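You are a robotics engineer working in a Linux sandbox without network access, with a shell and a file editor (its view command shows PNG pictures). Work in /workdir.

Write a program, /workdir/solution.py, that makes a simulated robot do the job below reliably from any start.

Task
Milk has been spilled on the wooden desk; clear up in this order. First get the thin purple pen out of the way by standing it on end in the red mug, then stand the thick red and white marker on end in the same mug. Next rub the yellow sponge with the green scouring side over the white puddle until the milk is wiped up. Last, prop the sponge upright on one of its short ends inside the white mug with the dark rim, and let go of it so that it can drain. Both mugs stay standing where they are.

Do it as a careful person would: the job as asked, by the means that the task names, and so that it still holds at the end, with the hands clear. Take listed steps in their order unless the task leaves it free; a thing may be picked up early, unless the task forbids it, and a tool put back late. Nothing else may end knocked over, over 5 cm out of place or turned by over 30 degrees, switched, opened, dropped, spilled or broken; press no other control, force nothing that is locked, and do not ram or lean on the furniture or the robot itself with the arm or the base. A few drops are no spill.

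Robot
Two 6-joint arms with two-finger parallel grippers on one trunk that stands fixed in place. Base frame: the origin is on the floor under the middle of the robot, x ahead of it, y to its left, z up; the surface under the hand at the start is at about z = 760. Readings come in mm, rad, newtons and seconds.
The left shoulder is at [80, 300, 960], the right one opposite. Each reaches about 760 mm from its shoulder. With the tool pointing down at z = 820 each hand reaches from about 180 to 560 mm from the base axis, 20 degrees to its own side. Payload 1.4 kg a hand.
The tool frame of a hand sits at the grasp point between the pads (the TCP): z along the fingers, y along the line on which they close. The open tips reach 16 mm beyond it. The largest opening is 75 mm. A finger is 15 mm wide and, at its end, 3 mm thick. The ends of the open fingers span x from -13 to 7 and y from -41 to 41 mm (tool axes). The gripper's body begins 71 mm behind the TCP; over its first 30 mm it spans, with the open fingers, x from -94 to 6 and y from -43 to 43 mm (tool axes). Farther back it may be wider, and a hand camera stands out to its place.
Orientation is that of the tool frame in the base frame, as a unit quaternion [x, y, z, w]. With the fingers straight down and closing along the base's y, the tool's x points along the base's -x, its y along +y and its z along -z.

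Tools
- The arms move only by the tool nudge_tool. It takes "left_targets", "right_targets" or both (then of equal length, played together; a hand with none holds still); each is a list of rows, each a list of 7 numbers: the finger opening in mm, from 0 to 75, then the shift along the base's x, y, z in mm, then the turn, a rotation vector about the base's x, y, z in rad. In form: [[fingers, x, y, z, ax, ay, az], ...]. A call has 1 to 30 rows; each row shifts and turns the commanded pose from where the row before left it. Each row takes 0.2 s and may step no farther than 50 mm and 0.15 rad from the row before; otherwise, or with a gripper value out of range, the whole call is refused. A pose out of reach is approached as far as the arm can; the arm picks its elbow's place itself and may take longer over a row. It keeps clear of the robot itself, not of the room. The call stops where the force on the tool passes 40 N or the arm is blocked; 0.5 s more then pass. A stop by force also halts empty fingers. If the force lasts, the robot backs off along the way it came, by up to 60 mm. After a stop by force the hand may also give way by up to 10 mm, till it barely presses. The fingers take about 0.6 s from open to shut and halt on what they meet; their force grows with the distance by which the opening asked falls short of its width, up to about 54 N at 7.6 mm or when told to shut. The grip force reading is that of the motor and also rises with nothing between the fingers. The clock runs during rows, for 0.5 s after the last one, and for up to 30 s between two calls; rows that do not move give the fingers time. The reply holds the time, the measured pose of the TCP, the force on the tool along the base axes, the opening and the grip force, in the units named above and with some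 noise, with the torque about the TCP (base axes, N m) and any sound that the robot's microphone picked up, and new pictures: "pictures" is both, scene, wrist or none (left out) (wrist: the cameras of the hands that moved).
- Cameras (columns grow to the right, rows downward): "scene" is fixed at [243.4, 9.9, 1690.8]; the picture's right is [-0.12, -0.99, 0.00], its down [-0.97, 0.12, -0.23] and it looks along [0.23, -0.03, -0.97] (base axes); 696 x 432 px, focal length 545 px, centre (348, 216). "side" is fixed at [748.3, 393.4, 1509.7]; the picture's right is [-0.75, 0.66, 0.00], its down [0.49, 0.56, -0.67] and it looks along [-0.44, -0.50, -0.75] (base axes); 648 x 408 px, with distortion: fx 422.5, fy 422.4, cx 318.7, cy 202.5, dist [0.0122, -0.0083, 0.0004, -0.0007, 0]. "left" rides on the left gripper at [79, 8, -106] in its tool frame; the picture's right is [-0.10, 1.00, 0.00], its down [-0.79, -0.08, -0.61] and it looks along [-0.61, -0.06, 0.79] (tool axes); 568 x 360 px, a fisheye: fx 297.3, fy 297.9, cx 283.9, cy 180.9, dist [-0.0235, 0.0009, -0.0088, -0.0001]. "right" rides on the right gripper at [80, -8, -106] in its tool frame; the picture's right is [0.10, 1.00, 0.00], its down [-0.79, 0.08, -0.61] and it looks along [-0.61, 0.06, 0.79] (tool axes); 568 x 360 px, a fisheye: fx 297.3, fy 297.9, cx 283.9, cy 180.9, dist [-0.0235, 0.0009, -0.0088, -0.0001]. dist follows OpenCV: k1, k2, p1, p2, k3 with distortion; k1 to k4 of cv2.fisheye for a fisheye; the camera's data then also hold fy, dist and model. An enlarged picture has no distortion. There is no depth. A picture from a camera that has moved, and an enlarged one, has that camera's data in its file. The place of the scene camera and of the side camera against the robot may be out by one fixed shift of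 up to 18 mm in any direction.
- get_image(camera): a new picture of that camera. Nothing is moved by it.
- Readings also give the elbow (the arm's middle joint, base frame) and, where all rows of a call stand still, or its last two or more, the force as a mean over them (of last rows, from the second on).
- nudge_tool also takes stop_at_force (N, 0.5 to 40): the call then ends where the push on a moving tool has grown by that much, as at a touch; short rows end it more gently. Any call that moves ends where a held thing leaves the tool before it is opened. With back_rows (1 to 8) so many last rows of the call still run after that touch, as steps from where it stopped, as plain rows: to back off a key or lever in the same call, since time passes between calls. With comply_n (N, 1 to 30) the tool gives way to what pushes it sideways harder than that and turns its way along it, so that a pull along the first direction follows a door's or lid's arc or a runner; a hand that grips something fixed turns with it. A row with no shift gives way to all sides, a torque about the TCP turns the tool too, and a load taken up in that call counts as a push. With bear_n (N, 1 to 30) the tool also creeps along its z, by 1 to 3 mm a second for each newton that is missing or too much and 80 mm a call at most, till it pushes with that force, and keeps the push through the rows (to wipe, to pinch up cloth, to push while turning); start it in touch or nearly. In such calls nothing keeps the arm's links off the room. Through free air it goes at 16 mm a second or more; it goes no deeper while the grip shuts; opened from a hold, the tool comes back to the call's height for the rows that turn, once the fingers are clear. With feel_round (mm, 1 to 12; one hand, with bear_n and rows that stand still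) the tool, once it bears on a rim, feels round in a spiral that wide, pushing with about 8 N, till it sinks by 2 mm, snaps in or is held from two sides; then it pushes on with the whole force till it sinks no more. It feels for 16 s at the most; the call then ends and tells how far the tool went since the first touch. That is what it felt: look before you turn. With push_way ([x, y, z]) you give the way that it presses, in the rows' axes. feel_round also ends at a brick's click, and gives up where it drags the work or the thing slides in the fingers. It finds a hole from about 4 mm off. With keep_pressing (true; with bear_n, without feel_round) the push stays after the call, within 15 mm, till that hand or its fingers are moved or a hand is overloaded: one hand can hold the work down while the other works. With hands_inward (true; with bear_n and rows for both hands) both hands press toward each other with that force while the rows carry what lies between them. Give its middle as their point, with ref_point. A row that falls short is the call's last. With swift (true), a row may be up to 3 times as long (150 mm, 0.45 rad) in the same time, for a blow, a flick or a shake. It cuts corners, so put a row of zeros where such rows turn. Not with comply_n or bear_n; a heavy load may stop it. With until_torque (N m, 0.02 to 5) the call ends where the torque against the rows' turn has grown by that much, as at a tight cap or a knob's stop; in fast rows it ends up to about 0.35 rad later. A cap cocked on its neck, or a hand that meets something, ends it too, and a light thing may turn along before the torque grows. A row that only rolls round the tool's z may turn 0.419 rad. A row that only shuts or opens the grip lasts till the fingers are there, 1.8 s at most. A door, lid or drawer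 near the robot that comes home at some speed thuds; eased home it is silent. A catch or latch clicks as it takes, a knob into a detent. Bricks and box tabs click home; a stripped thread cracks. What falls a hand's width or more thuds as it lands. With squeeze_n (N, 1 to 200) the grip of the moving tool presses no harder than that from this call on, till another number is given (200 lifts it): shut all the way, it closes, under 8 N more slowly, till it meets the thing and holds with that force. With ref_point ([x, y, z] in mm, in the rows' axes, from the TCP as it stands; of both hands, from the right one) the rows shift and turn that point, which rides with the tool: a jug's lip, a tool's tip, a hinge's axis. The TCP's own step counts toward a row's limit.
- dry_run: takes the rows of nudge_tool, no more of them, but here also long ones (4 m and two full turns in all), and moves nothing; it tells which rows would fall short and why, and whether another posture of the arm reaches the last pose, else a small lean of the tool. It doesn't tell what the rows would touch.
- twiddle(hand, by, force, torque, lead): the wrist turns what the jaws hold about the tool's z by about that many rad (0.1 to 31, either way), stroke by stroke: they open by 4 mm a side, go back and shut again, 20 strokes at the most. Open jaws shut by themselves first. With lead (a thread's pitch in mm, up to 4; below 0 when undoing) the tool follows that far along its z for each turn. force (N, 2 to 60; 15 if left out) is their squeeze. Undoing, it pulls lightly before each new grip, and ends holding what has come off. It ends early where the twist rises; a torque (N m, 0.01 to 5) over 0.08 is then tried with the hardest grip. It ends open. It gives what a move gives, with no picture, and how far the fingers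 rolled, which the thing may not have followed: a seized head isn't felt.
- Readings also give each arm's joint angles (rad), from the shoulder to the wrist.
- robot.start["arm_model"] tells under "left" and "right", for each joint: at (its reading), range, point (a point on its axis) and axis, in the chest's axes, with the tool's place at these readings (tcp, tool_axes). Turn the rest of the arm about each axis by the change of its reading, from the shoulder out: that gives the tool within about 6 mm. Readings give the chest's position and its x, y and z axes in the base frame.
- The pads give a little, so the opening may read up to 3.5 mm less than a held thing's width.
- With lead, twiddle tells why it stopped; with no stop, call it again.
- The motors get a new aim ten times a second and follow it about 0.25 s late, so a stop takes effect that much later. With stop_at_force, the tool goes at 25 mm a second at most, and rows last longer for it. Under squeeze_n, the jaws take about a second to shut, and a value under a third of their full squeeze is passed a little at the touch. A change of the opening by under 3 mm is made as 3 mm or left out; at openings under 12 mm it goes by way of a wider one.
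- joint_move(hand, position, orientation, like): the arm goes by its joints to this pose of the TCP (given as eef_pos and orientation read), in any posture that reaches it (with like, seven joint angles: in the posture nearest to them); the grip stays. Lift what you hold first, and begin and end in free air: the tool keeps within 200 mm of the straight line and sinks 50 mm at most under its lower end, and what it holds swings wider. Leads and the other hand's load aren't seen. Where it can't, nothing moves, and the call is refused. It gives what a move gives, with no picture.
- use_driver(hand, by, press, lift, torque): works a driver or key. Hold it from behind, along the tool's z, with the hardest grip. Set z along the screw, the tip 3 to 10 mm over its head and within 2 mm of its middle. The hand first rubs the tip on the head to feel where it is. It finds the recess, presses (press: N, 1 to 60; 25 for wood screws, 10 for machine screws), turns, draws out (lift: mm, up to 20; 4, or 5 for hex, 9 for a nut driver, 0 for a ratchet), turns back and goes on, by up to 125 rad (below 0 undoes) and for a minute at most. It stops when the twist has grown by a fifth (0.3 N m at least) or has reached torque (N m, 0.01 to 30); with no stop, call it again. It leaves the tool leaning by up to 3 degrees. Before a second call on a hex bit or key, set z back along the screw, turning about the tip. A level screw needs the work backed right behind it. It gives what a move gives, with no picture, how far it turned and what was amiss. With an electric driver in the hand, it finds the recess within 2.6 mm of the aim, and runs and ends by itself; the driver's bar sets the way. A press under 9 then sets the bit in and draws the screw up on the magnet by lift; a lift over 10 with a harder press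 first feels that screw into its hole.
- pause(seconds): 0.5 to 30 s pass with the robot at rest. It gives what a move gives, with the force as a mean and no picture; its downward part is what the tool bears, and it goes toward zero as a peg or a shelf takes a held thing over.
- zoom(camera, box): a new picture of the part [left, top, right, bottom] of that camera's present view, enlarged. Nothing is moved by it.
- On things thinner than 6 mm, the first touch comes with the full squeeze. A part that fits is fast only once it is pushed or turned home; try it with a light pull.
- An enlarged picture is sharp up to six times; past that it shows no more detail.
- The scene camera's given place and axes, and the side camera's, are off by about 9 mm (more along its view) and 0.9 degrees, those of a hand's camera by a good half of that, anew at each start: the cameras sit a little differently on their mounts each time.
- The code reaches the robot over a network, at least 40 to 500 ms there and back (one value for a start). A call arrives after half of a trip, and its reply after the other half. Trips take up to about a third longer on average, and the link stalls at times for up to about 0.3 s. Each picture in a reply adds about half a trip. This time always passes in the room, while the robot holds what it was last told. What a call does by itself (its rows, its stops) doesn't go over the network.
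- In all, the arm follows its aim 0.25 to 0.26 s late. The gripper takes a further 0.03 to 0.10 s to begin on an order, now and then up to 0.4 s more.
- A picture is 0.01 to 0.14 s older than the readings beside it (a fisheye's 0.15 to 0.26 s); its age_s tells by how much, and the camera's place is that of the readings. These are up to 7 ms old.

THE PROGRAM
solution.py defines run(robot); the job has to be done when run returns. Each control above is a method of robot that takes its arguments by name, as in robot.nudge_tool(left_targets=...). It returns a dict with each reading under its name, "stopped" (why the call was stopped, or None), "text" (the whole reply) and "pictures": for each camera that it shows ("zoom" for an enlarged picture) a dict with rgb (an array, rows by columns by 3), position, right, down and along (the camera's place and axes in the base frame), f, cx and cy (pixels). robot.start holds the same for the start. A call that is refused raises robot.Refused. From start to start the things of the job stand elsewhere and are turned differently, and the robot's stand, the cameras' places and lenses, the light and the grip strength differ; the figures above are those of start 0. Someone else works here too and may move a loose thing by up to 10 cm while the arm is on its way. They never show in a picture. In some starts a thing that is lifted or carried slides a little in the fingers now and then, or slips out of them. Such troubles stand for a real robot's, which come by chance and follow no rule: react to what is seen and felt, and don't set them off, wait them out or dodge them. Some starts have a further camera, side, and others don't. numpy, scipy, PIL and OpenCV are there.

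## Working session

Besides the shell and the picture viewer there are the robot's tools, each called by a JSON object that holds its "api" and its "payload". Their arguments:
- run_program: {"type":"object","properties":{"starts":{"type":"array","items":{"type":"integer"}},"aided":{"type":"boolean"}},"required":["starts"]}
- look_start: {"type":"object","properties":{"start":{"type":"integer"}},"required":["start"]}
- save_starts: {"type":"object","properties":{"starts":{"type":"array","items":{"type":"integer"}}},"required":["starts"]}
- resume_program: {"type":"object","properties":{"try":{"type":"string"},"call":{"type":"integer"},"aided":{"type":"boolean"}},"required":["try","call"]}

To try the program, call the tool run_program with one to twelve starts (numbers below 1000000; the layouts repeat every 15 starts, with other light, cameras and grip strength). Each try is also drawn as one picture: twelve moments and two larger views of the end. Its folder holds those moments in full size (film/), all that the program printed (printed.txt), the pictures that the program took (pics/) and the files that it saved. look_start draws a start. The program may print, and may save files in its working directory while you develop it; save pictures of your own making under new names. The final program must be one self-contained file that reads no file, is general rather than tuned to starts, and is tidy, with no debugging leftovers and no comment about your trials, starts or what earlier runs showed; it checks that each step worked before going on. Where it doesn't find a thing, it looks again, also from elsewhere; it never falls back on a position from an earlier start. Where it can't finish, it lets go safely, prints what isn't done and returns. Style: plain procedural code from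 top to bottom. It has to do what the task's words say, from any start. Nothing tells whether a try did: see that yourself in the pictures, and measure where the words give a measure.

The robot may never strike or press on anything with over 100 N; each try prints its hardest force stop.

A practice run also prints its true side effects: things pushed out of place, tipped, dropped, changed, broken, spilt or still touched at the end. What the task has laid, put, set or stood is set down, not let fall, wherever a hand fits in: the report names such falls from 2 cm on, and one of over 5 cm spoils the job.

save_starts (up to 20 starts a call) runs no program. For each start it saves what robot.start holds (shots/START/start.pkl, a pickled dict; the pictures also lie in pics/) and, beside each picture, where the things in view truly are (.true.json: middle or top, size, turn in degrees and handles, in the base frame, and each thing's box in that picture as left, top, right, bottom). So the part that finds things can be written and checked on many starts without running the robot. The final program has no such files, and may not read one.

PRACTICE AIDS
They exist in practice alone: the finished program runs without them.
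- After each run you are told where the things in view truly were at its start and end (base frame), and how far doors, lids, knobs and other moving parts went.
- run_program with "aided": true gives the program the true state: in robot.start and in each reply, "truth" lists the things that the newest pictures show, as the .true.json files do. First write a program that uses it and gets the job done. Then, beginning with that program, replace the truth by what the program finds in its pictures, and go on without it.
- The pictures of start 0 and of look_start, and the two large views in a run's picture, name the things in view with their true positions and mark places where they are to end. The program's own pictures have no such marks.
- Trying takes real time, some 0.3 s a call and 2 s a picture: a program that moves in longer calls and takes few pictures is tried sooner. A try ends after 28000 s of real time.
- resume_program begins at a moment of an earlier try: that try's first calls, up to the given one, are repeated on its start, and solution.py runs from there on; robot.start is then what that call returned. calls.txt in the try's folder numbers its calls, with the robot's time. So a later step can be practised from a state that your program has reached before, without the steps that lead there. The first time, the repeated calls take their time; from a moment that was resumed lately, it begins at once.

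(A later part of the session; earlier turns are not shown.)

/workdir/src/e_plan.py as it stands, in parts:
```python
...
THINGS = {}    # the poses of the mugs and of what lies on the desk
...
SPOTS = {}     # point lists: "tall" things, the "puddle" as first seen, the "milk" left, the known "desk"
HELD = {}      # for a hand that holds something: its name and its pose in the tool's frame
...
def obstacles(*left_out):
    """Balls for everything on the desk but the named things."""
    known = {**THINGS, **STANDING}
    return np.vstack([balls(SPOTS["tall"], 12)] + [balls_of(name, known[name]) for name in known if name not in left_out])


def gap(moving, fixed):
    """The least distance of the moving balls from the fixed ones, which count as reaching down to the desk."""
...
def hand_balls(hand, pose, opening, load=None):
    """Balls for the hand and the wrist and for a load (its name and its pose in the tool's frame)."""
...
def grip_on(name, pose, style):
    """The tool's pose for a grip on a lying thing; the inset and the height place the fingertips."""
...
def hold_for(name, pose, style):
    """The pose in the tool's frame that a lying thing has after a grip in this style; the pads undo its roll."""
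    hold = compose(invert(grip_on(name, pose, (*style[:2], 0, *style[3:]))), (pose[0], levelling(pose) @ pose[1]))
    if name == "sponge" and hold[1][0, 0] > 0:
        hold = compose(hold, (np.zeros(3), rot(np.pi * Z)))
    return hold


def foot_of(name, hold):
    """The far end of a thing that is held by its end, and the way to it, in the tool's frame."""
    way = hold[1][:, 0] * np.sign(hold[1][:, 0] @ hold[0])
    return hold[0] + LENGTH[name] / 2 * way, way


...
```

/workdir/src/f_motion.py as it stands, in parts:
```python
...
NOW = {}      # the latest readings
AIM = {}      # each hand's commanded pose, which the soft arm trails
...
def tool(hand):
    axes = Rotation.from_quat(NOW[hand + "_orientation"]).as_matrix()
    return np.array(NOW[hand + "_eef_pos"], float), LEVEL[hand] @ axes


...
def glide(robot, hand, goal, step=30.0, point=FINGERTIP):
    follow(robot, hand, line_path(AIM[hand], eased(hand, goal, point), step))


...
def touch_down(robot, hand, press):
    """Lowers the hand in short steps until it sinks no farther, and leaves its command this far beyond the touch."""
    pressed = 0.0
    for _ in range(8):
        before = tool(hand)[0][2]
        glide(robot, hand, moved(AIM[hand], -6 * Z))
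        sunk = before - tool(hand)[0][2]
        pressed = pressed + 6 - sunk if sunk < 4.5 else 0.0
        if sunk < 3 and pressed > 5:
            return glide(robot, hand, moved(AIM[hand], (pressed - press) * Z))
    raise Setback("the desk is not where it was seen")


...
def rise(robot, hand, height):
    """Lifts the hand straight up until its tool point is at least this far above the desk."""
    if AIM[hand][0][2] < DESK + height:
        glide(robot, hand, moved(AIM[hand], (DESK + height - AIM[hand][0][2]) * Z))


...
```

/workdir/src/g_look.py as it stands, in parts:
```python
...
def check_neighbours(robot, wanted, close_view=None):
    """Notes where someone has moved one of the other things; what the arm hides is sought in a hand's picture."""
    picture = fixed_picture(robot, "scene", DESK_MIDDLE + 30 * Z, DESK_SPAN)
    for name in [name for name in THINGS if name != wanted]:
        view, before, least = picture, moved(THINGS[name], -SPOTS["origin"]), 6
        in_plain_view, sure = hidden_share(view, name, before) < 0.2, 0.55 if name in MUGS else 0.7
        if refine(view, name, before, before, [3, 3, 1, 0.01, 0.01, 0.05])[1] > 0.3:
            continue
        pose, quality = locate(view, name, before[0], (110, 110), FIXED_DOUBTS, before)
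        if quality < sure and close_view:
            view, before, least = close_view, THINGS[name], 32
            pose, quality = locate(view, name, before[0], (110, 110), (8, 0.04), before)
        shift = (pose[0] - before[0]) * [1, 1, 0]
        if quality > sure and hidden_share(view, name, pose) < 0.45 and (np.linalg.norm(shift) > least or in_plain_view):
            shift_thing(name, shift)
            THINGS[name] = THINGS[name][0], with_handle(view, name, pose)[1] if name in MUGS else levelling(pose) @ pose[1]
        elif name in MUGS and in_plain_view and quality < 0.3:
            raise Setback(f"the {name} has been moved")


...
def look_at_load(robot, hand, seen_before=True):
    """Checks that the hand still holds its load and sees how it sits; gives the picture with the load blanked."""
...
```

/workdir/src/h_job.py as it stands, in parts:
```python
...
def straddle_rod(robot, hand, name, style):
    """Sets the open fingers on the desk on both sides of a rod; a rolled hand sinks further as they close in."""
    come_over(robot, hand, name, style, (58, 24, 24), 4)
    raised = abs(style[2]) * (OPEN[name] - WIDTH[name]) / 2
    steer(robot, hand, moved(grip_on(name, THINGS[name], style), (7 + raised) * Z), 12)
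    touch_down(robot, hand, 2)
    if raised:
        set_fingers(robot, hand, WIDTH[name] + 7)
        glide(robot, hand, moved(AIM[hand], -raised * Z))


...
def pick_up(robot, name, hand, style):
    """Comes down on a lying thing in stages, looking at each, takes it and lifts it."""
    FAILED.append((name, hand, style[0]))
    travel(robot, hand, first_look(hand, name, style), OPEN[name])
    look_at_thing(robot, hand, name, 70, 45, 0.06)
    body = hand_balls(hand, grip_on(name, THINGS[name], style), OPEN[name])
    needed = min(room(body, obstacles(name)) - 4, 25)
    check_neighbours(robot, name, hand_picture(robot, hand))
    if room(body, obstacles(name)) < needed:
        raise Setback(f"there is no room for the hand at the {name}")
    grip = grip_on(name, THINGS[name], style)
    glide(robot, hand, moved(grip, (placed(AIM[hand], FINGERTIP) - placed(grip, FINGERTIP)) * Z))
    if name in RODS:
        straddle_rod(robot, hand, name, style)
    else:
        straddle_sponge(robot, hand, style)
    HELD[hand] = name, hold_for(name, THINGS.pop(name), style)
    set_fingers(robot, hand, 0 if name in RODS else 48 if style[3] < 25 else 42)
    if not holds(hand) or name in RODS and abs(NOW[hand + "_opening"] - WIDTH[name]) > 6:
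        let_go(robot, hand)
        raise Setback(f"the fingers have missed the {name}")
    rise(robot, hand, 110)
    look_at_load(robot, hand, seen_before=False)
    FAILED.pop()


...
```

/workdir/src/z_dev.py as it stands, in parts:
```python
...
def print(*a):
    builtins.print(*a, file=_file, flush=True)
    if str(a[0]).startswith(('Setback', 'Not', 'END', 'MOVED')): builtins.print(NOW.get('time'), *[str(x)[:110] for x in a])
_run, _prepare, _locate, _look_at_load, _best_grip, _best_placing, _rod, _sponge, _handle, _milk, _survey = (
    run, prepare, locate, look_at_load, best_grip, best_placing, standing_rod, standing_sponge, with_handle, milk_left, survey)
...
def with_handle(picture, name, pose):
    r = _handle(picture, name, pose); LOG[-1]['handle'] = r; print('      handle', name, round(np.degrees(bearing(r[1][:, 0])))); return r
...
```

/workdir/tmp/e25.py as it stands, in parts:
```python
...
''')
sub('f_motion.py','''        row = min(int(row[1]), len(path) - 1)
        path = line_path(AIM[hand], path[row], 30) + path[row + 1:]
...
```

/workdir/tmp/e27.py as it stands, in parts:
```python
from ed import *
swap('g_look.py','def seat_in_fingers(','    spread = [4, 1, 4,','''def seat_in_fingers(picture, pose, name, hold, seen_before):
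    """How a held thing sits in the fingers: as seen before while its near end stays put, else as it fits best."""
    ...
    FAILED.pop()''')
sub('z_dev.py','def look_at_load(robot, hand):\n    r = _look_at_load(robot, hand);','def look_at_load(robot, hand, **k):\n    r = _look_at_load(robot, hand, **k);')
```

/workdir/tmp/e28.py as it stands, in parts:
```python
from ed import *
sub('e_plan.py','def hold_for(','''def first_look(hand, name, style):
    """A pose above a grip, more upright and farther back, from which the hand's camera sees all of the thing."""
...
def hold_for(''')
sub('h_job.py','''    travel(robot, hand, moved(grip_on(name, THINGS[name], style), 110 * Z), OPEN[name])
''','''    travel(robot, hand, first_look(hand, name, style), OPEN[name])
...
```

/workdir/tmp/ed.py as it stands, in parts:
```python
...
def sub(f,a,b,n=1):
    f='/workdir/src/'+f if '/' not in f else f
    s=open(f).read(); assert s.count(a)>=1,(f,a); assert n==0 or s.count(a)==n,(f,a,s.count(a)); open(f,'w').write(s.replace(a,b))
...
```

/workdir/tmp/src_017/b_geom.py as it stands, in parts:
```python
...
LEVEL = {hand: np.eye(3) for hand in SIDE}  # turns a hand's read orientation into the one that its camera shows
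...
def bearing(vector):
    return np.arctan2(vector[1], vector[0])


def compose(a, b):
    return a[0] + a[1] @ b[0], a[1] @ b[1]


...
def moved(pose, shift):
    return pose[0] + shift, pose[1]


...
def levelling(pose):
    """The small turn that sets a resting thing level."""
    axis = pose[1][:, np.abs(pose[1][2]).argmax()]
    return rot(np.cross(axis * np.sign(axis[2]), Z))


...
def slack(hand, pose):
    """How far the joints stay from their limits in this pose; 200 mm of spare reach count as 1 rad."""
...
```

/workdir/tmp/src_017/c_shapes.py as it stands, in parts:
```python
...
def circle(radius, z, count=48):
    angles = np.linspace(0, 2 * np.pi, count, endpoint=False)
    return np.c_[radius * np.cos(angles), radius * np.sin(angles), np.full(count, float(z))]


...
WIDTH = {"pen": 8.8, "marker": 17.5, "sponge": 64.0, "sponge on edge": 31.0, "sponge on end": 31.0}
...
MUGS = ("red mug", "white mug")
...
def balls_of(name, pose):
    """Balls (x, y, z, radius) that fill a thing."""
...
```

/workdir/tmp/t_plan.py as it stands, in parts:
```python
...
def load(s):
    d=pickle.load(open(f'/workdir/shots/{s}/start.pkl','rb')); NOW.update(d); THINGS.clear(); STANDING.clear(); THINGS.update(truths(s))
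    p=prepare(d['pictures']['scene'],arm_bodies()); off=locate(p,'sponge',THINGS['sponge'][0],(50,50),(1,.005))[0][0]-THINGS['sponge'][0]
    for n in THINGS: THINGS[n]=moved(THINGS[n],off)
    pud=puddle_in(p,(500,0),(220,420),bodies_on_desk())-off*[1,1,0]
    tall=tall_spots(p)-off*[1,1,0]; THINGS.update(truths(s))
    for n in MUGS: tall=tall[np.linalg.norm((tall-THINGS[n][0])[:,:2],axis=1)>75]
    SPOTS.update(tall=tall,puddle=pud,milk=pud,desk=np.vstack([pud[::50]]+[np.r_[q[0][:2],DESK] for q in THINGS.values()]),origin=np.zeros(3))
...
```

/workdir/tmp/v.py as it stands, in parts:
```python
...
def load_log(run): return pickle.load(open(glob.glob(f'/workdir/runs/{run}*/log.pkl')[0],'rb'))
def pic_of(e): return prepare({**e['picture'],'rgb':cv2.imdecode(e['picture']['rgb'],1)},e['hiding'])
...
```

```bash
cd /workdir; cat src/c_shapes.py; cat tmp/stress.py tmp/ed.py
```

```text
# ---------------------------------------------------------------- shapes

def circle(radius, z, count=48):
    angles = np.linspace(0, 2 * np.pi, count, endpoint=False)
    return np.c_[radius * np.cos(angles), radius * np.sin(angles), np.full(count, float(z))]


def box(low, high):
    return np.array([[x, y, z] for x in (low[0], high[0]) for y in (low[1], high[1]) for z in (low[2], high[2])], float)


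def barrel(*sections):
    """Corners of a round body along x, from its sections (x, radius)."""
    return np.vstack([circle(radius, x, 20)[:, [2, 0, 1]] for x, radius in sections])


def slab(length, width, corner, low, high):
    """Corners of a block with rounded upright edges."""
    arc = circle(corner, 0, 16)
    rim = np.vstack([arc + [sx * (length / 2 - corner), sy * (width / 2 - corner), 0]
                     for sx in (-1, 1) for sy in (-1, 1)])
    rim = rim[cv2.convexHull(rim[:, :2].astype(np.float32), returnPoints=False).ravel()]
    return np.vstack([rim + low * Z, rim + high * Z])


# Each thing is a list of convex parts with their tints, and the height of its origin over the desk.
PARTS = {
    "pen": [("purple", barrel((-65, 4.4), (40, 4.4))),
            ("pale", barrel((40, 4.2), (65, 4.2)))],
    "marker": [("red", barrel((-67.5, 7.5), (-63, 9), (-20, 9))),
               ("pale", barrel((-19, 8.7), (59.5, 8.7))),
               ("red", barrel((59.5, 8.2), (67.5, 8.2)))],
    "sponge": [("green", slab(94, 64, 8, 9, 15.5)),
               ("foam", slab(94, 64, 8, -15.5, 15.5)),
               ("yellow", slab(94, 64, 8, -15.5, 9))],
    "pinched sponge": [("yellow", box((-46, -24, -15.5), (-42, 24, 9))),
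                       ("dim green", box((-46, -24, 9), (46, 24, 15.5)))],
    "pinched sponge, yellow up": [("yellow", box((-46, -24, -15.5), (46, 24, 9))),
                                  ("dim green", box((-46, -24, 9), (-42, 24, 15.5)))],
    "red mug": [("pale", circle(37.5, 0)),
                ("red", np.vstack([circle(39, 0), circle(39, -92)]))],
    "white mug": [("rim", circle(41.3, -1.5)),
                  ("pale", np.vstack([circle(42, -1.5), circle(40.5, -74), circle(36, -80)]))],
}
PARTS["sponge on edge"] = [(tint, corners[:, [0, 2, 1]]) for tint, corners in PARTS["sponge"]]
PARTS["sponge on end"] = [(tint, corners[:, [1, 2, 0]]) for tint, corners in PARTS["sponge"]]
HEIGHT = {"pen": 4.4, "marker": 9.0, "sponge": 15.5, "sponge on edge": 32.0, "sponge on end": 47.0,
          "red mug": 95.0, "white mug": 80.0}
LENGTH = {"pen": 130.0, "marker": 135.0, "sponge": 94.0, "sponge on edge": 94.0, "sponge on end": 64.0}
WIDTH = {"pen": 8.8, "marker": 17.5, "sponge": 64.0, "sponge on edge": 31.0, "sponge on end": 31.0}
MUG_FLOOR = 5.0
MUGS = ("red mug", "white mug")
RODS = ("pen", "marker")
UPSET = ("sponge on edge", "sponge on end")
HOME = {"pen": "red mug", "marker": "red mug", "sponge": "white mug"}
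FINGERTIP = np.array([6.0, 0, 16])
PINCH = np.array([1.0, 0, 11])
HAND_CAMERA = np.array([80.0, 0, -106])

# Sections of a finger across the tool's z: z, the x of its back edge, its thickness.
FINGER = [(16, -6, 3), (0, -20, 5.5), (-22, -37, 13), (-45, -72, 26), (-71, -94, 28)]


def finger_pieces(opening):
    """The convex pieces of both fingers in the tool's frame, the two tips first."""
    return [np.array([[x, side * (opening / 2 + y), z] for z, back, thick in pair
                      for x in (6, back) for y in (0, thick)], float)
            for pair in zip(FINGER, FINGER[1:]) for side in (-1, 1)]


def hand_pieces(opening):
    """The convex pieces of the whole hand: fingers, rail, block, motor, stalk and camera."""
    return finger_pieces(opening) + [box((-94, -43, -90), (6, 43, -64)), box((-92, -18, -108), (-72, 18, -85)),
                                     box((-73, -29, -190), (-15, 29, -90)), box((-15, -12, -126), (80, 12, -114)),
                                     box((77, -21, -131), (102, 21, -103))]


def hand_points(opening):
    """Points that cover the hand, about 9 mm apart."""
    shares = np.linspace(0, 1, 10)[:, None, None, None]
    points = np.vstack([(piece + shares * (piece[:, None] - piece)).reshape(-1, 3) for piece in hand_pieces(opening)])
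    points = points[np.argsort(-np.linalg.norm(points - [-20, 0, -60], axis=1))]
    return points[np.unique(np.round(points / 9), axis=0, return_index=True)[1]]


def balls(points, radius):
    return np.c_[points, np.full(len(points), float(radius))]


def body_of(name, pose):
    return [placed(pose, corners) for _, corners in PARTS[name]]


def handle_points(pose):
    """Points along the upper bow of a mug's handle, which lies on the mug's x."""
    return placed(pose, [[47, 0, -15], [55, 0, -15], [62, 0, -19], [68, 0, -27], [70, 0, -38]])


def balls_of(name, pose):
    """Balls (x, y, z, radius) that fill a thing."""
    if name in MUGS:
        return np.vstack([balls([pose[0] - 42 * Z], 42), balls(handle_points(pose), 7)])
    radius = min(HEIGHT[name], 10)
    size = np.array([LENGTH[name] / 2, WIDTH[name] / 2, HEIGHT[name]]) - radius
    grid = np.meshgrid(*(np.linspace(-half, half, 1 + int(half / 6)) for half in np.maximum(size, 0)))
    return balls(placed(pose, np.reshape(grid, (3, -1)).T), radius)
import os
os.environ['OMP_NUM_THREADS']=os.environ['OPENBLAS_NUM_THREADS']='1'
from t_plan import *
from multiprocessing import Pool
cv2.setNumThreads(1)
def machines(s):
    for c in ('scene','left','right','side'):
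        try: t=json.load(open(f'/workdir/shots/{s}/pics/000_{c}.true.json'))
        except Exception: continue
        for th in t['things']:
            if th['name']=='step six button':
                x,y=th['centre'][:2]; dx,dy=x-563,y-316
                drum=plan_view((625+dx,370+dy),(100,160),DESK+60,10).reshape(-1,3)
                deck=plan_view((735+dx,-70+dy),(115,195),DESK+60,10).reshape(-1,3)
                return balls(np.vstack([drum,deck]),0.1),330+dx
def flat_gap(a,b): return (np.hypot(a[:,:1]-b[:,0],a[:,1:2]-b[:,1])-a[:,3:]-b[:,3]).min()
def choose(name,by_end):
    purpose='stand' if by_end else 'wipe'
    danger,hand,style=best_grip(name,purpose)
    if danger>0.7:
        o=best_grip(name,'shift')
        if o[0]<danger-.2: return o+('mid',)
    return danger,hand,style,purpose
def displace(k):
    s=k%15; rng=np.random.default_rng(k); load(s); mach,front=machines(s)
    name=['pen','marker','sponge','red mug','white mug'][(k//15)%5]
    for _ in range(200):
        d=rng.uniform(50,100)*heading(rng.uniform(0,6.283)); pose=THINGS[name][0]+d,rot(rng.uniform(-.25,.25)*Z)@THINGS[name][1]
        b=balls_of(name,pose); others=np.vstack([mach]+[balls_of(n,p) for n,p in THINGS.items() if n!=name])
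        g=flat_gap(b,others)
        if g>12 and (b[:,0]-b[:,3]).min()>front and flat_gap(b,balls(SPOTS['puddle'],0))>5: break
    THINGS[name]=pose
    return s,name,d,g
def case(k):
    s,name,d,g=displace(k); out={}; t=time.process_time()
    for n in ('pen','marker'):
        out[n]=choose(n,True); rim=THINGS['red mug'][0]
        if n=='pen':
            up=unit(Z+.4*heading(bearing(np.array([60,300*SIDE[out[n][1]],0])-rim))); STANDING[n]=(rim-40*Z+18*up,np.c_[up,X,Y])
        else: STANDING[n]=(rim-20*Z,np.c_[Z,X,Y])
        del THINGS[n]
    out['wipe']=r=choose('sponge',False)
    if r[0]<4:
        h=hold_for('sponge',THINGS['sponge'],r[2]); st=best_stroke(r[1],'sponge',h); out['stroke']=(st[0]/1.5,r[1],r[2],''); del THINGS['sponge']
        AIM[r[1]]=(SPOTS['milk'].mean(0),None); THINGS['sponge']=compose(best_rest(r[1],'sponge',h),h); out['sponge']=choose('sponge',True)
    return k,s,name,d,g,out,time.process_time()-t
if __name__=='__main__':
    ks=eval(sys.argv[1]); R=Pool(int(os.environ.get('J',4))).map(case,ks,1); bad=0
    for k,s,name,d,g,out,t in R:
        w={n:v for n,v in out.items() if v[0]>float(sys.argv[2]) or v[3]=='mid' or abs(v[2][2])>.25 and n!='stroke'}
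        if w: bad+=1; print(k,'layout',s,name,d[:2].round(),'gap',round(g),' | '.join(f'{n} {v[3]} {f(v)} {v[2][3]:.0f}' for n,v in w.items()))
    print(bad,'of',len(R),'cpu',np.mean([r[-1] for r in R]).round(1),max(r[-1] for r in R),'mid',sum(r[5][n][3]=='mid' for r in R for n in ('pen','marker','sponge') if n in r[5]))
import re
def sub(f,a,b,n=1):
    f='/workdir/src/'+f if '/' not in f else f
    s=open(f).read(); assert s.count(a)>=1,(f,a); assert n==0 or s.count(a)==n,(f,a,s.count(a)); open(f,'w').write(s.replace(a,b))
def swap(f,start,end,new):
    f='/workdir/src/'+f if '/' not in f else f
    s=open(f).read(); a=s.index(start); b=s.index(end,a) if end else len(s); open(f,'w').write(s[:a]+new+s[b:])
```

```bash
cd /workdir; cat src/d_vision.py
```

```text
# ---------------------------------------------------------------- pictures

def project(picture, points):
    offset = np.asarray(points, float) - picture["position"]
    x, y, z = (offset @ picture[axis] for axis in ("right", "down", "along"))
    if picture.get("model") == "fisheye":
        across = np.hypot(x, y) + 1e-9
        angle = np.minimum(np.arctan2(across, z), 1.3)
        scale = angle * np.polyval([*picture["dist"][::-1], 1], angle ** 2) / across
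    else:
        scale = 1 / np.maximum(z, 1)
    return np.stack([picture["cx"] + picture["f"] * x * scale,
                     picture["cy"] + picture.get("fy", picture["f"]) * y * scale], -1)


def sample(layer, pixels, outside=0.0):
    """The values of a picture's layer at a list or a grid of pixels."""
    grid = pixels.reshape(-1, pixels.shape[-2], 2).astype(np.float32)
    values = cv2.remap(layer, grid, None, cv2.INTER_LINEAR, borderValue=outside)
    return values.reshape(pixels.shape[:-1])


def ramp(value, low, high):
    return np.clip((value - low) / (high - low), 0, 1)


def tints(rgb):
    """How well each pixel matches each colour of the job, from 0 to 1, whatever its brightness."""
    smooth = cv2.GaussianBlur(rgb.astype(np.float32), (0, 0), 0.8)
    r, g, b = cv2.split(smooth)
    top = smooth.max(2) + 12
    filled = cv2.morphologyEx(r, cv2.MORPH_CLOSE, cv2.getStructuringElement(cv2.MORPH_ELLIPSE, (11, 11)))
    green, foam = ramp((g - np.maximum(r, b)) / top, -0.05, 0.25), ramp((2 * g - r - b) / top, 0.05, 0.35)
    return {"green": green, "foam": foam, "yellow": foam * (1 - green),
            "dim green": ramp(foam, 0, 0.5) * ramp((r - b) / top, 0.5, 0.3),
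            "purple": ramp((np.minimum(r, b) - g) / top, 0.0, 0.3),
            "red": ramp((r - g - 1.3 * np.abs(g - b)) / top, 0.0, 0.42),
            "pale": ramp((smooth.max(2) - smooth.min(2)) / top, 0.52, 0.1),
            "rim": ramp((filled - r) / (filled + 12), 0.04, 0.5)}


def silhouette(picture, corners):
    """Those corners of a convex body that the camera sees on its outline, in order."""
    offset = corners - picture["position"]
    ahead = unit(offset.mean(0))
    across = unit(np.cross(picture["down"], ahead))
    flat = np.c_[offset @ across, offset @ np.cross(ahead, across)] / np.maximum(offset @ ahead, 1)[:, None]
    return corners[cv2.convexHull((1000 * flat).astype(np.float32), returnPoints=False).ravel()]


def outline(picture, corners, spacing=4.0):
    """Evenly spread points of a convex body's outline, with their outward normals in the picture."""
    loop = silhouette(picture, corners)
    loop = np.vstack([loop, loop[:1]])
    run = np.r_[0, np.cumsum(np.linalg.norm(np.diff(project(picture, loop), axis=0), axis=1))]
    count = int(np.clip(run[-1] / spacing, 12, 160))
    stops = (np.arange(count) + 0.5) * run[-1] / count
    points, before, after = (np.stack([np.interp(stops + step, run, loop[:, k]) for k in range(3)], 1)
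                             for step in (0, -0.5, 0.5))
    tangent = unit(project(picture, after) - project(picture, before) + 1e-9)
    return points, tangent[:, ::-1] * [1, -1]


def shadow(picture, bodies, pad=0):
    """A layer that is 1 where these convex bodies lie in the picture."""
    layer = np.zeros(picture["rgb"].shape[:2], np.uint8)
    for corners in bodies:
        pixels = project(picture, outline(picture, corners, 2.0)[0])
        cv2.fillPoly(layer, [np.round(8 * pixels).astype(np.int32)], 1, shift=3)
    return cv2.dilate(layer, np.ones((2 * pad + 1,) * 2, np.uint8)).astype(np.float32)


def prepare(picture, hiding=()):
    """The picture with its tints and the layer of pixels that are hidden or unlit."""
    unlit = cv2.dilate((cv2.blur(picture["rgb"].max(2), (5, 5)) < 4).astype(np.uint8), np.ones((9, 9), np.uint8))
    return {**picture, **tints(picture["rgb"]), "hidden": np.maximum(shadow(picture, hiding, 3), unlit)}


def camera_shift(pictures, tool, opening):
    """How far a hand camera sits from its given place (tool axes), judged by the two fingertips.

    The pictures share one opening; the camera's data and the tool's pose are those of the last.
    """
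    layers = []
    for picture in pictures:
        r, _, b = cv2.split(cv2.GaussianBlur(picture["rgb"].astype(np.float32), (0, 0), 0.7) + 10)
        layers.append(np.log(r) + 1.5 * np.abs(r - b) / np.maximum(r, b))
    unlike_finger = np.max(layers, axis=0)
    shift = np.zeros(3)
    for reach in (24, 6, 3):
        picture = {**pictures[-1], "position": pictures[-1]["position"] + tool[1] @ shift}
        steps = np.linspace(-reach, reach, 49)
        trials = np.stack(np.meshgrid(steps, steps), -1).reshape(-1, 1, 2)
        slopes, misses = [], []
        for piece in finger_pieces(opening)[:2]:
            points, normals = outline(picture, placed(tool, piece), 1.5)
            free = placed(invert(tool), points)[:, 2] > 0.5
            pixels, normals = project(picture, points[free]) + trials, normals[free]
            contrast = sample(unlike_finger, pixels + 1.5 * normals) - sample(unlike_finger, pixels - 1.5 * normals)
            misses.append(trials[np.tanh(contrast / 0.8).sum(1).argmax(), 0])
            tip = placed(tool, piece[:4].mean(0))
            slopes.append((project(picture, tip - tool[1].T) - project(picture, tip)).T)
        shift += np.linalg.lstsq(np.vstack([*slopes, 0.15 * np.eye(3)]), np.r_[np.ravel(misses), -0.15 * shift], rcond=None)[0]
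    return shift


def parts_seen(picture, name, pose):
    """A thing's parts with their tints, the nearest first; the sponge's far layer is left out."""
    parts = [(tint, placed(pose, corners)) for tint, corners in PARTS[name]]
    parts.sort(key=lambda part: np.linalg.norm(part[1].mean(0) - picture["position"]))
    return parts[:2] if name.startswith("sponge") else parts


def edges(picture, name, pose, reach):
    """Looks across a thing's outline for the edges of its parts' tints.

    Gives the outline's points, their normals, the pixels to the best edge and that edge's strength.
    """
    steps = np.arange(-reach - 2, reach + 2.1, 0.5)
    found, nearer = [], []
    for tint, corners in parts_seen(picture, name, pose):
        points, normals = outline(picture, corners)
        pixels = project(picture, points)
        line = pixels[:, None] + steps[:, None] * normals[:, None]
        values = cv2.blur(sample(picture[tint], line), (4, 1))
        blocked = sample(picture["hidden"], line, 1.0) > 0.5
        drop = (values[:, 2:-5] - values[:, 7:]) * ~(blocked[:, 2:-5] | blocked[:, 7:])
        if tint == "rim":
            drop = (values[:, 4:-3] + values[:, 5:-2]) / 2 * ~(blocked[:, 2:-5] | blocked[:, 7:])
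        offsets = steps[4:-3]
        best = (drop * (1 - 0.4 * (offsets / reach) ** 2)).argmax(1)
        seen = ~blocked[:, len(steps) // 2]
        if name.startswith("pinched"):
            seen &= np.abs(normals[:, 0]) < 0.6
        if name in RODS:
            for polygon in nearer:
                seen &= np.array([cv2.pointPolygonTest(polygon, pixel.tolist(), True) < 1 for pixel in pixels])
            nearer.append(pixels.astype(np.float32))
        found.append(np.c_[points, normals, offsets[best], drop[np.arange(len(best)), best]][seen])
    table = np.vstack(found)
    return table[:, :3], table[:, 3:5], table[:, 5], table[:, 6]


def refine(picture, name, start, expected, spread, axes=np.eye(3)):
    """Fits a thing's pose to the edges in a picture and tells the share of its outline that matches.

    spread tells how far the pose may be from the expected one, along and about the given axes.
    """
    position, turn = start
    prior = np.kron(np.eye(2), axes.T) / np.asarray(spread, float)[:, None]
    pixels_per_mm = picture["f"] / np.linalg.norm(position - picture["position"])
    for reach in (8, 8, 6, 4, 3, 2, 1.5, 1.5):
        reach = max(3, round(reach * pixels_per_mm))
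        points, normals, offsets, strength = edges(picture, name, (position, turn), reach)
        if len(points) < 12:
            return start, 0.0
        pixels = project(picture, points)
        slope = np.stack([((project(picture, points + axis) - pixels) * normals).sum(1) for axis in (X, Y, Z)], 1)
        slope = np.c_[slope, np.cross(points - position, slope)]
        deviation = np.r_[position - expected[0], rotvec(turn @ expected[1].T)]
        step = np.zeros(6)
        for tolerance in (1.0, 0.5, 0.25):
            weight = ramp(strength, 0.08, 0.4) / (1 + ((offsets - slope @ step) / (tolerance * reach)) ** 2) / 3
            step = np.linalg.solve(slope.T @ (weight[:, None] * slope) + prior.T @ prior,
                                   slope.T @ (weight * offsets) - prior.T @ prior @ deviation)
        position, turn = position + step[:3], rot(step[3:]) @ turn
    matched = ramp(strength, 0.08, 0.25) * (np.abs(offsets - slope @ step) < max(1.6, 1.2 * pixels_per_mm))
    return (position, turn), matched.sum() / (len(matched) + 6)


def plan_view(centre, span, z, cell):
    """A level grid of points, its columns along x and its rows along y."""
    xs, ys = (centre[k] + np.arange(-span[k], span[k] + cell / 2, cell) for k in (0, 1))
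    return np.stack(np.broadcast_arrays(xs[None], ys[:, None], z), -1)


def slopes_of(layer):
    smooth = cv2.GaussianBlur(layer.astype(np.float32), (0, 0), 1.2)
    return np.array(np.gradient(smooth))


def candidates(picture, name, centre, span):
    """The poses at the centre's height at which the picture's edges best follow this thing's outline."""
    cell, half, eye = 2.0, 50, picture["position"]
    grid = plan_view(centre, span, centre[2], cell)
    pixels = project(picture, grid)
    visible = cv2.erode(1 - sample(picture["hidden"], pixels, 1.0), np.ones((3, 3), np.uint8))
    fields = {}
    for tint, _ in PARTS[name]:
        layer = sample(picture[tint], pixels)
        field = cv2.GaussianBlur(layer, (0, 0), 1.2)[None] / 3 if tint == "rim" else slopes_of(layer)
        fields[tint] = visible * field / (np.linalg.norm(field, axis=0) + 0.04)
    turns = [rot(yaw * Z) for yaw in np.radians(np.arange(0, 1 if name in MUGS else 360, 7.5))]
    if name == "sponge":
        turns = [turn @ side_up for turn in turns[:24] for side_up in (np.eye(3), rot(np.pi * X))]
    scores = np.zeros((len(turns), *visible.shape), np.float32)
    for score, turn in zip(scores, turns):
        parts = parts_seen(picture, name, (centre, turn))
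        for tint in {tint for tint, _ in parts}:
            inside = np.zeros((2 * half + 1,) * 2, np.uint8)
            for rays in (corners - eye for shade, corners in parts if shade == tint):
                flat = eye + rays * (centre[2] - eye[2]) / np.minimum(rays[:, 2:], -1) - centre
                hull = cv2.convexHull(np.round(8 * (flat[:, :2] / cell + half)).astype(np.int32))
                cv2.fillConvexPoly(inside, hull, 1, shift=3)
            kernels = slopes_of(inside)
            if tint == "rim":
                kernels = np.linalg.norm(kernels, axis=0)[None]
            for layer, kernel in zip(fields[tint], kernels):
                score += cv2.filter2D(layer, -1, kernel, borderType=cv2.BORDER_CONSTANT)
    best, poses = scores.max(0), []
    for _ in range(4):
        row, column = np.unravel_index(best.argmax(), best.shape)
        poses.append((grid[row, column], turns[scores[:, row, column].argmax()]))
        cv2.circle(best, (int(column), int(row)), 15, -9, -1)
    return poses


def locate(picture, name, near, span, doubts, last=None):
    """The best fitting pose of a thing that rests on the desk around a place, and how well it fits.

    The doubts tell how far its height and its tilt may seem off. With no span, it is sought only at its last pose.
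    """
    spread = [60, 60, doubts[0], doubts[1], doubts[1], 0.5]
    starts = ([last] if last else []) + (candidates(picture, name, near, span) if span[0] else [])
    fits = [refine(picture, name, pose, (np.r_[pose[0][:2], near[2]], levelling(pose) @ pose[1]), spread)
            for pose in starts]
    return max(fits, key=lambda fit: fit[1] + (0.05 if last and fit is fits[0] else 0))


def hidden_share(picture, name, pose):
    return sample(picture["hidden"], project(picture, np.vstack(body_of(name, pose))), 1.0).mean()


def stands_out(picture, name, pose):
    """Whether the sponge's colours fill this pose and are seen to end there, which they don't on a yellow cloth."""
    inside, near, far = (shadow(picture, body_of(name, pose), pad) * (1 - picture["hidden"]) for pad in (0, 4, 12))
    filled, around = ((area * picture["foam"]).sum() / (area.sum() + 1) for area in (inside, far - near))
    return filled > 0.5 and around < 0.25 and hidden_share(picture, name, pose) < 0.15


def with_handle(picture, name, pose):
    """A mug's level pose, turned so that its x points to the handle."""
    own = shadow(picture, body_of(name, pose), 1)
    layer = np.where(np.maximum(own, picture["hidden"]) > 0, 0.45, picture["red" if name == "red mug" else "pale"])
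    poses = [(pose[0], rot(yaw * Z)) for yaw in np.radians(np.arange(0, 360, 4))]
    scores = sample(layer.astype(np.float32), project(picture, [handle_points(p) for p in poses])).mean(1)
    return poses[sum(np.roll(scores, shift) for shift in range(-2, 3)).argmax()]


def standing_rod(picture, name, mug):
    """The pose in which a rod best seems to stand in the red mug, and how much of its colour shows there."""
    length, eye, rim = LENGTH[name], picture["position"], mug[0]
    spots = plan_view((0, 0), (32, 32), 0, 4).reshape(-1, 3)
    spots = spots[np.linalg.norm(spots, axis=1) < 36 - WIDTH[name] / 2]
    feet = (rim + spots[::2] - (HEIGHT["red mug"] - MUG_FLOOR) * Z)[:, None]
    axes = unit(rim + spots - feet).reshape(-1, 3)
    feet = np.repeat(feet[:, 0], len(spots), 0)
    heights = np.linspace(2, length - 2, 27)
    points = feet[:, None] + axes[:, None] * heights[:, None]
    crossing = eye + (points - eye) * (rim[2] - eye[2]) / (points[..., 2:] - eye[2])
    pixels = project(picture, points)
    tint, hidden = PARTS[name][0][0], picture["hidden"]
    layer = picture[tint]
    if tint == "red":
        handle = np.vstack([box(point - 9, point + 9) for point in handle_points(mug)])
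        wall = shadow(picture, body_of("red mug", mug) + [handle], 3) - shadow(picture, [placed(mug, circle(33, 0))])
        hidden = np.maximum(hidden, wall)
        layer = cv2.erode(layer * (1 - picture["purple"]), np.ones((5, 5), np.uint8))
    seen = (points[..., 2] > rim[2]) | (np.linalg.norm(crossing - rim, axis=-1) < 34)
    seen &= sample(hidden, pixels, 1.0) < 0.5
    colour = 2 * ramp(sample(layer, pixels), 0.2, 0.7) - 1
    stride = np.linalg.norm(pixels[:, -1] - pixels[:, 0], axis=1) * np.linalg.norm(rim - eye) / picture["f"] / len(heights)
    fits = []
    for up in (1, -1):
        along = up * (heights - length / 2)
        coloured = np.any([(along > c[:, 0].min()) & (along < c[:, 0].max()) for t, c in PARTS[name] if t == tint], 0)
        scores = (seen * np.where(coloured, colour, -0.25 * colour)).sum(1) * (stride + 1)
        scores -= 0.012 * ((feet - rim)[:, :2] ** 2).sum(1)
        best = scores.argmax()
        axis = up * axes[best]
        side = unit(np.cross(X, axis))
        shown = (seen[best] & coloured & (colour[best] > 0)).sum() / max((seen[best] & coloured).sum(), 2)
        fits.append((scores[best], (feet[best] + axes[best] * length / 2, np.c_[axis, side, np.cross(axis, side)]), shown))
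    return max(fits, key=lambda fit: fit[0])[1:]


def standing_sponge(picture, mug):
    """The pose in which the sponge best seems to stand in the white mug, and how well its upper end fits."""
    centre = mug[0] + (MUG_FLOOR + LENGTH["sponge"] / 2 - HEIGHT["white mug"]) * Z
    sunk = shadow(picture, body_of("white mug", mug), 3) - shadow(picture, [placed(mug, circle(36, 0))])
    picture = {**picture, "hidden": np.maximum(picture["hidden"], sunk)}
    poses = [(centre, rot(yaw * Z) @ rot(np.pi / 2 * Y)) for yaw in np.radians(np.arange(0, 360, 24))]
    fits = [refine(picture, "sponge", pose, pose, [6, 6, 4, 0.12, 0.12, 0.3]) for pose in poses]
    return max(fits, key=lambda fit: fit[1])


def milkiness(picture, grid, covering):
    """How milky the desk looks at the points of a grid, from 0 (wood) to 1, and how bright against wood."""
    pixels = project(picture, grid)
    covered = sample(np.maximum(picture["hidden"], shadow(picture, covering, 4)), pixels, 1.0) > 0.5
    red, _, blue = (sample(layer, pixels) + 8 for layer in cv2.split(picture["rgb"].astype(np.float32)))
    blueness = blue / red
    wood = (blueness <= np.percentile(blueness, 50)) | ((blueness < 0.75) & ~covered)
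    milky = ramp(blueness, np.median(blueness[wood]), 0.95) * ramp(red / np.median(red[wood]), 0.7, 0.95)
    return np.where(covered, np.nan, milky), blue / np.median(blue[wood])


def puddle_in(picture, centre, span, covering):
    """The points of the largest white patch that lies free on the desk around a place, or None."""
    grid = plan_view(centre, span, DESK, 2)
    milky, bright = milkiness(picture, grid, covering)
    labels, sizes = cv2.connectedComponentsWithStats((milky > 0.5).astype(np.uint8))[1:3]
    for label in np.argsort(-sizes[1:, cv2.CC_STAT_AREA])[:6] + 1:
        inside = labels == label
        depth = cv2.distanceTransform(inside.astype(np.uint8), cv2.DIST_L2, 3).max()
        if depth > 7 and bright[inside].mean() > 1.8 and not (inside[[0, -1]].any() or inside[:, [0, -1]].any()):
            return grid[inside]
    return None


def milk_left(picture, puddle, covering):
    """The points at which milk still shows, as drops or as a film, or at which the puddle's place is hidden."""
    grid = plan_view(puddle.mean(0), (110, 110), DESK, 1.5)
    milky = milkiness(picture, grid, covering)[0]
    distance = cKDTree(puddle).query(grid)[0]
    inside, around = distance < 1.5, (distance > 8) & (distance < 25)
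    hidden = np.isnan(milky)
    if hidden[inside].mean() > 0.1 or np.nanmedian(milky[inside]) - np.nanmedian(milky[around]) > 0.12:
        return grid[inside]
    drops = (milky > 0.45) & (distance < 25)
    return grid[drops] if drops.sum() > 15 else grid[:0, 0]


def tall_spots(picture):
    """Points on the big things that are not bare wood, such as the machines on the desk."""
    grid = plan_view((710, 0), (240, 550), DESK + 65, 5)
    pixels = project(picture, grid)
    red, _, blue = (sample(layer, pixels) + 8 for layer in cv2.split(picture["rgb"].astype(np.float32)))
    other = ((blue > 0.74 * red) & (sample(picture["hidden"], pixels, 1.0) < 0.5)).astype(np.uint8)
    other = cv2.morphologyEx(other, cv2.MORPH_CLOSE, np.ones((3, 3), np.uint8))
    cores = (cv2.blur(other.astype(np.float32), (23, 23)) > 0.85).astype(np.uint8)
    solid = other & cv2.dilate(cores, np.ones((25, 25), np.uint8))
    solid = cv2.morphologyEx(solid, cv2.MORPH_OPEN, np.ones((5, 5), np.uint8))
    solid = cv2.erode(solid, np.ones((3, 3), np.uint8))
    return grid[::3, ::3][solid[::3, ::3] > 0]
```

```bash
cd /workdir/tmp; cat lib.py | head -30; cat v.py; python v.py 019_start41 3 300 '3,5,8'
```

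```text
import glob,pickle,json,sys,os
_src=''.join(open(f).read() for f in sorted(glob.glob('/workdir/src/[a-y]_*.py')))
exec(compile(_src,'solution','exec'))
np.set_printoptions(precision=1,suppress=True,linewidth=170)
def tool_of(r,h): return np.array(r[h+'_eef_pos'],float),Rotation.from_quat(r[h+'_orientation']).as_matrix()
def draw(pic,items,k=1,gamma=.75):
    im=cv2.resize(pic['rgb'][:,:,::-1],None,fx=k,fy=k,interpolation=cv2.INTER_CUBIC); im=(255*(im/255.)**gamma).astype(np.uint8)
    for name,pose in items:
        for tint,c in (PARTS[name] if isinstance(name,str) else name):
            uv=project(pic,outline(pic,placed(pose,c),5)[0])
            for q in uv: cv2.circle(im,tuple(np.round(((q+.5)*k-.5)*8).astype(int).tolist()),6,(0,255,255) if tint in('pale','light') else (255,255,0),-1,cv2.LINE_AA,3)
    return im
def sheet(ims,cols,out='/workdir/tmp/m.png',H=None):
    H=H or max(i.shape[0] for i in ims)
    ims=[i if i.shape[0]==H else cv2.resize(i,None,fx=H/i.shape[0],fy=H/i.shape[0],interpolation=cv2.INTER_AREA)[:H] for i in ims]
    W=max(i.shape[1] for i in ims); ims=[np.pad(i,((0,H-i.shape[0]),(0,W-i.shape[1]),(0,0))) for i in ims]
    while len(ims)%cols: ims.append(np.zeros_like(ims[0]))
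    cv2.imwrite(out,np.vstack([np.hstack(ims[i:i+cols]) for i in range(0,len(ims),cols)]))
def label(im,t):
    im=im.copy(); cv2.putText(im,t,(4,im.shape[0]-6),0,.55,(0,0,0),3); cv2.putText(im,t,(4,im.shape[0]-6),0,.55,(0,255,0),1); return im
NAMES={'pen':'pen','marker':'marker pen','sponge':'sponge','red mug':'mug','white mug':'enamel mug'}
def truths(s):
    seen={}
    for c in ('scene','left','right','side'):
        try: t=json.load(open(f'/workdir/shots/{s}/pics/000_{c}.true.json'))
        except Exception: continue
        for th in t['things']: seen.setdefault(th['name'],th)
    return {n:true_pose(n,seen[m]) for n,m in NAMES.items() if m in seen}
def true_pose(n,th):
    c=np.array(th['centre'],float)
# v.py RUN cols H [idx] [crop]
from lib import *
def load_log(run): return pickle.load(open(glob.glob(f'/workdir/runs/{run}*/log.pkl')[0],'rb'))
def pic_of(e): return prepare({**e['picture'],'rgb':cv2.imdecode(e['picture']['rgb'],1)},e['hiding'])
if __name__=='__main__':
    L,M=load_log(sys.argv[1]); cols,H=int(sys.argv[2]),int(sys.argv[3])
    idx=eval('list(np.r_['+sys.argv[4]+'])') if len(sys.argv)>4 and sys.argv[4] else range(len(L)); ims=[]
    plain=len(sys.argv)>5 and 'p' in sys.argv[5]; crop=len(sys.argv)>5 and 'c' in sys.argv[5]
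    for i in idx:
        if i>=len(L): continue
        e=L[i]; p=pic_of(e); k=2 if H>330 or crop else 1
        im=draw(p,[] if plain else [(n,pose) for kind,n,pose,q in e['fits'] if q>.3],k)
        if not plain:
            pts=([handle_points(e['handle'])] if 'handle' in e else [])+([e['milk'][::6]] if 'milk' in e else [])+([tall_spots(p)] if e['where'].endswith('desk_views/fixed_picture') else [])
            for P in pts:
                for q in (project(p,P) if len(P) else []): cv2.circle(im,tuple((q*k).astype(int).tolist()),k,(255,0,255),-1)
        if crop and p.get('model'): im=im[40:560,308:828]
        s=H/im.shape[0]; im=cv2.resize(im,None,fx=s,fy=s,interpolation=cv2.INTER_AREA)[:H,:int(H*(1 if crop else 1.62))]
        ims.append(label(im,f"{i} {e['where'].split('/')[-3:][0]} "+' '.join(f'{q:.2f}' for *_,q in e['fits'])))
    sheet(ims,cols)
```

View /workdir/tmp/m.png

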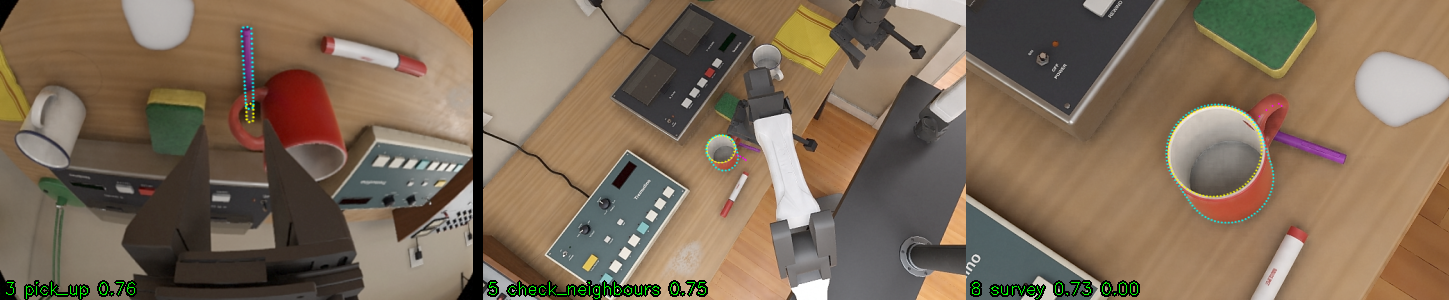

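```bash
cd /workdir/tmp; cp -r ../src src_019; cat > e29.py <<'E'
from ed import *
sub('d_vision.py','''def with_handle(picture, name, pose):
    """A mug's level pose, turned so that its x points to the handle."""''','''def with_handle(picture, name, pose, earlier=np.zeros(3)):
    """A mug's level pose, turned so that its x points to the handle; in doubt, the way in which it pointed earlier."""''')
sub('d_vision.py','''    return poses[sum(np.roll(scores, shift) for shift in range(-2, 3)).argmax()]''','''    scores += [0.15 * earlier @ turn[:, 0] for _, turn in poses]
    return poses[sum(np.roll(scores, shift) for shift in range(-2, 3)).argmax()]''')
sub('g_look.py','''            THINGS[name] = THINGS[name][0], with_handle(view, name, pose)[1] if name in MUGS else levelling(pose) @ pose[1]
''','''            turn = with_handle(view, name, pose, before[1][:, 0])[1] if name in MUGS else levelling(pose) @ pose[1]
            THINGS[name] = THINGS[name][0], turn
''')
sub('z_dev.py','''def with_handle(picture, name, pose):
    r = _handle(picture, name, pose);''','''def with_handle(picture, name, pose, *a):
    r = _handle(picture, name, pose, *a);''')
sub('e_plan.py','''def foot_of(name, hold):''','''def way_out(hand, pose):
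    """The level shift that brings the held thing away from a neighbour, or out from under a mug's handle."""
    fixed = obstacles()
    solid = np.vstack([obstacles(*MUGS)] + [balls_of(name, THINGS[name])[:1] for name in MUGS if name in THINGS])
    options = []
    for shift in np.vstack([np.zeros(3)] + [circle(radius, 0, 12) for radius in (12, 24, 40, 60)]):
        halfway, there = (hand_balls(hand, moved(pose, share * shift), WIDTH[HELD[hand][0]], HELD[hand]) for share in (0.5, 1))
        danger = np.exp(-gap(halfway, solid) / 6) + np.exp(-gap(there, fixed) / 6)
        options.append((danger + np.exp(-slack(hand, moved(pose, shift)) / 0.08) + np.linalg.norm(shift) / 100, shift))
    return min(options, key=lambda option: option[0])[1]


def foot_of(name, hold):''')
sub('h_job.py','''    rise(robot, hand, 110)
    look_at_load(robot, hand, seen_before=False)''','''    if gap(balls_of(name, compose(tool(hand), HELD[hand][1])), obstacles()) < 8:
        glide(robot, hand, moved(AIM[hand], 10 * Z), 10)
        glide(robot, hand, moved(AIM[hand], way_out(hand, tool(hand))), 10)
    rise(robot, hand, 110)
    look_at_load(robot, hand, seen_before=False)''')
sub('h_job.py','(7 + raised) * Z), 12)','(11 + raised) * Z), 12)')
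sub('f_motion.py','glide(robot, hand, moved(AIM[hand], -6 * Z))','glide(robot, hand, moved(AIM[hand], -6 * Z), 2.5)')
E
python e29.py; bash build.sh; cat > t24.py <<'E'
from v import *
L,M=load_log('019_start41')
e=L[5]; p=pic_of(e); pose=e['fits'][0][2]; before=e['things']['red mug']
print([np.degrees(bearing(with_handle(p,'red mug',pose,*a)[1][:,0])) for a in ((),(before[1][:,0],))])
e=L[14]; THINGS.update(e['things']); SPOTS.update(e['spots']); LEVEL.update(e['level']); NOW.update(e['now'])
st=(np.radians(8.4),.7,.1,20,0); pen=THINGS.pop('pen'); HELD['right']='pen',hold_for('pen',pen,st); g=grip_on('pen',pen,st)
print(gap(balls_of('pen',compose(g,HELD['right'][1])),obstacles()), way_out('right',g), THINGS['red mug'][0],pen[0])
# how often does it trigger in ordinary layouts
from t_plan import load
for s in range(15):
    load(s); out=[]
    for n in ('pen','marker','sponge'):
        pose=THINGS.pop(n); out.append(round(gap(balls_of(n,pose),obstacles())))
    print(s,out,end=' | ')
E
python t24.py; grep -n "^3[12] " ../runs/019_start41/calls.txt | cut -c1-200
```

```text
1603 solution.py
[np.float64(-167.99999999999997), np.float64(-100.0)]
-7.475319047885282 [ -0. -40.   0.] [516.3  32.3 839.5] [504.1 -24.3 747.5]
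0 [38, 60, 22] | 1 [35, 60, 23] | 2 [24, 60, 22] | 3 [26, 60, 27] | 4 [54, 60, 25] | 5 [27, 60, 30] | 6 [29, 48, 17] | 7 [48, 60, 24] | 8 [18, 60, 43] | 9 [30, 50, 27] | 10 [19, 60, 46] | 11 [30, 49, 9] | 12 [41, 60, 12] | 13 [20, 60, 29] | 14 [22, 40, 38] | 31:31 41.9 s nudge_tool
32:32 43.3 s nudge_tool
```

{"api": "resume_program", "payload": {"try": "019_start41", "call": 12, "aided": true}}

```text
start 41: the program ran to its end; ended at 304 s after 201 calls; force stops 0; side effects: none; picture: runs/020_start41/film.png
truly, at the start (base frame, mm): pen middle [485.0, -25.0, 765.0], turned 12.0 degrees; mug middle [515.0, 73.0, 807.0], turned -98.0 degrees; marker pen middle [416.0, 103.0, 769.0], turned 95.0 degrees; sponge middle [556.0, -102.0, 776.0]; enamel mug middle [532.0, -271.0, 800.0], turned 160.0 degrees; step five button middle [563.0, 302.0, 800.0], slid to -0.0 (shut 0.0, open 3.0); step four button middle [563.0, 338.0, 800.0], slid to -0.0 (shut 0.0, open 3.0); step six button middle [563.0, 266.0, 800.0], slid to -0.0 (shut 0.0, open 3.0); step three button middle [563.0, 374.0, 800.0], slid to -0.0 (shut 0.0, open 3.0); step seven button middle [563.0, 230.0, 800.0], slid to -0.0 (shut 0.0, open 3.0); dust cloth middle [487.0, -446.0, 761.0], its own corners [[383.0, -546.0, 761.0], [581.0, -550.0, 762.0], [585.0, -352.0, 762.0], [391.0, -347.0, 762.0]], 100% lying open; step eight button middle [563.0, 194.0, 800.0], slid to -0.0 (shut 0.0, open 3.0); step one button middle [563.0, 446.0, 800.0], slid to -0.0 (shut 0.0, open 3.0); tap tempo button middle [619.0, 320.0, 808.0], slid to -0.0 (shut 0.0, open 3.0); pattern clear button middle [619.0, 370.0, 808.0], slid to -0.0 (shut 0.0, open 3.0); drum machine middle [625.0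, 320.0, 790.0], turned -90.0 degrees
truly, at the end (base frame, mm): pen middle [478.0, 29.0, 828.0], turned 9.0 degrees; mug middle [492.0, 12.0, 807.0], turned -101.0 degrees; marker pen middle [489.0, 37.0, 828.0], turned 157.0 degrees; sponge middle [545.0, -277.0, 812.0]; enamel mug middle [528.0, -270.0, 800.0], turned 164.0 degrees; dust cloth middle [487.0, -446.0, 761.0], its own corners [[383.0, -546.0, 761.0], [581.0, -550.0, 762.0], [585.0, -352.0, 762.0], [391.0, -347.0, 762.0]], 100% lying open; step four button middle [563.0, 338.0, 800.0], slid to -0.0 (shut 0.0, open 3.0); step three button middle [563.0, 374.0, 800.0], slid to -0.0 (shut 0.0, open 3.0); step five button middle [563.0, 302.0, 800.0], slid to -0.0 (shut 0.0, open 3.0); step two button middle [563.0, 410.0, 800.0], slid to -0.0 (shut 0.0, open 3.0); step six button middle [563.0, 266.0, 800.0], slid to -0.0 (shut 0.0, open 3.0); step one button middle [563.0, 446.0, 800.0], slid to -0.0 (shut 0.0, open 3.0); step seven button middle [563.0, 230.0, 800.0], slid to -0.0 (shut 0.0, open 3.0); step eight button middle [563.0, 194.0, 800.0], slid to -0.0 (shut 0.0, open 3.0); pattern clear button middle [619.0, 370.0, 808.0], slid to -0.0 (shut 0.0, open 3.0); tap tempo button middle [619.0, 320.0, 808.0], slid to -0.0 (shut 0.0, open 3.0)
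truly, parts that move: step five button slides from 0 (shut) to 3 (open) mm: -0 at the start, -0 to -0 on the way, -0 at the end; step four button slides from 0 (shut) to 3 (open) mm: -0 at the start, -0 to -0 on the way, -0 at the end; step six button slides from 0 (shut) to 3 (open) mm: -0 at the start, -0 to -0 on the way, -0 at the end; step three button slides from 0 (shut) to 3 (open) mm: -0 at the start, -0 to -0 on the way, -0 at the end; step seven button slides from 0 (shut) to 3 (open) mm: -0 at the start, -0 to -0 on the way, -0 at the end; step eight button slides from 0 (shut) to 3 (open) mm: -0 at the start, -0 to -0 on the way, -0 at the end; step one button slides from 0 (shut) to 3 (open) mm: -0 at the start, -0 to -0 on the way, -0 at the end; tap tempo button slides from 0 (shut) to 3 (open) mm: -0 at the start, -0 to -0 on the way, -0 at the end
300.6 END
```

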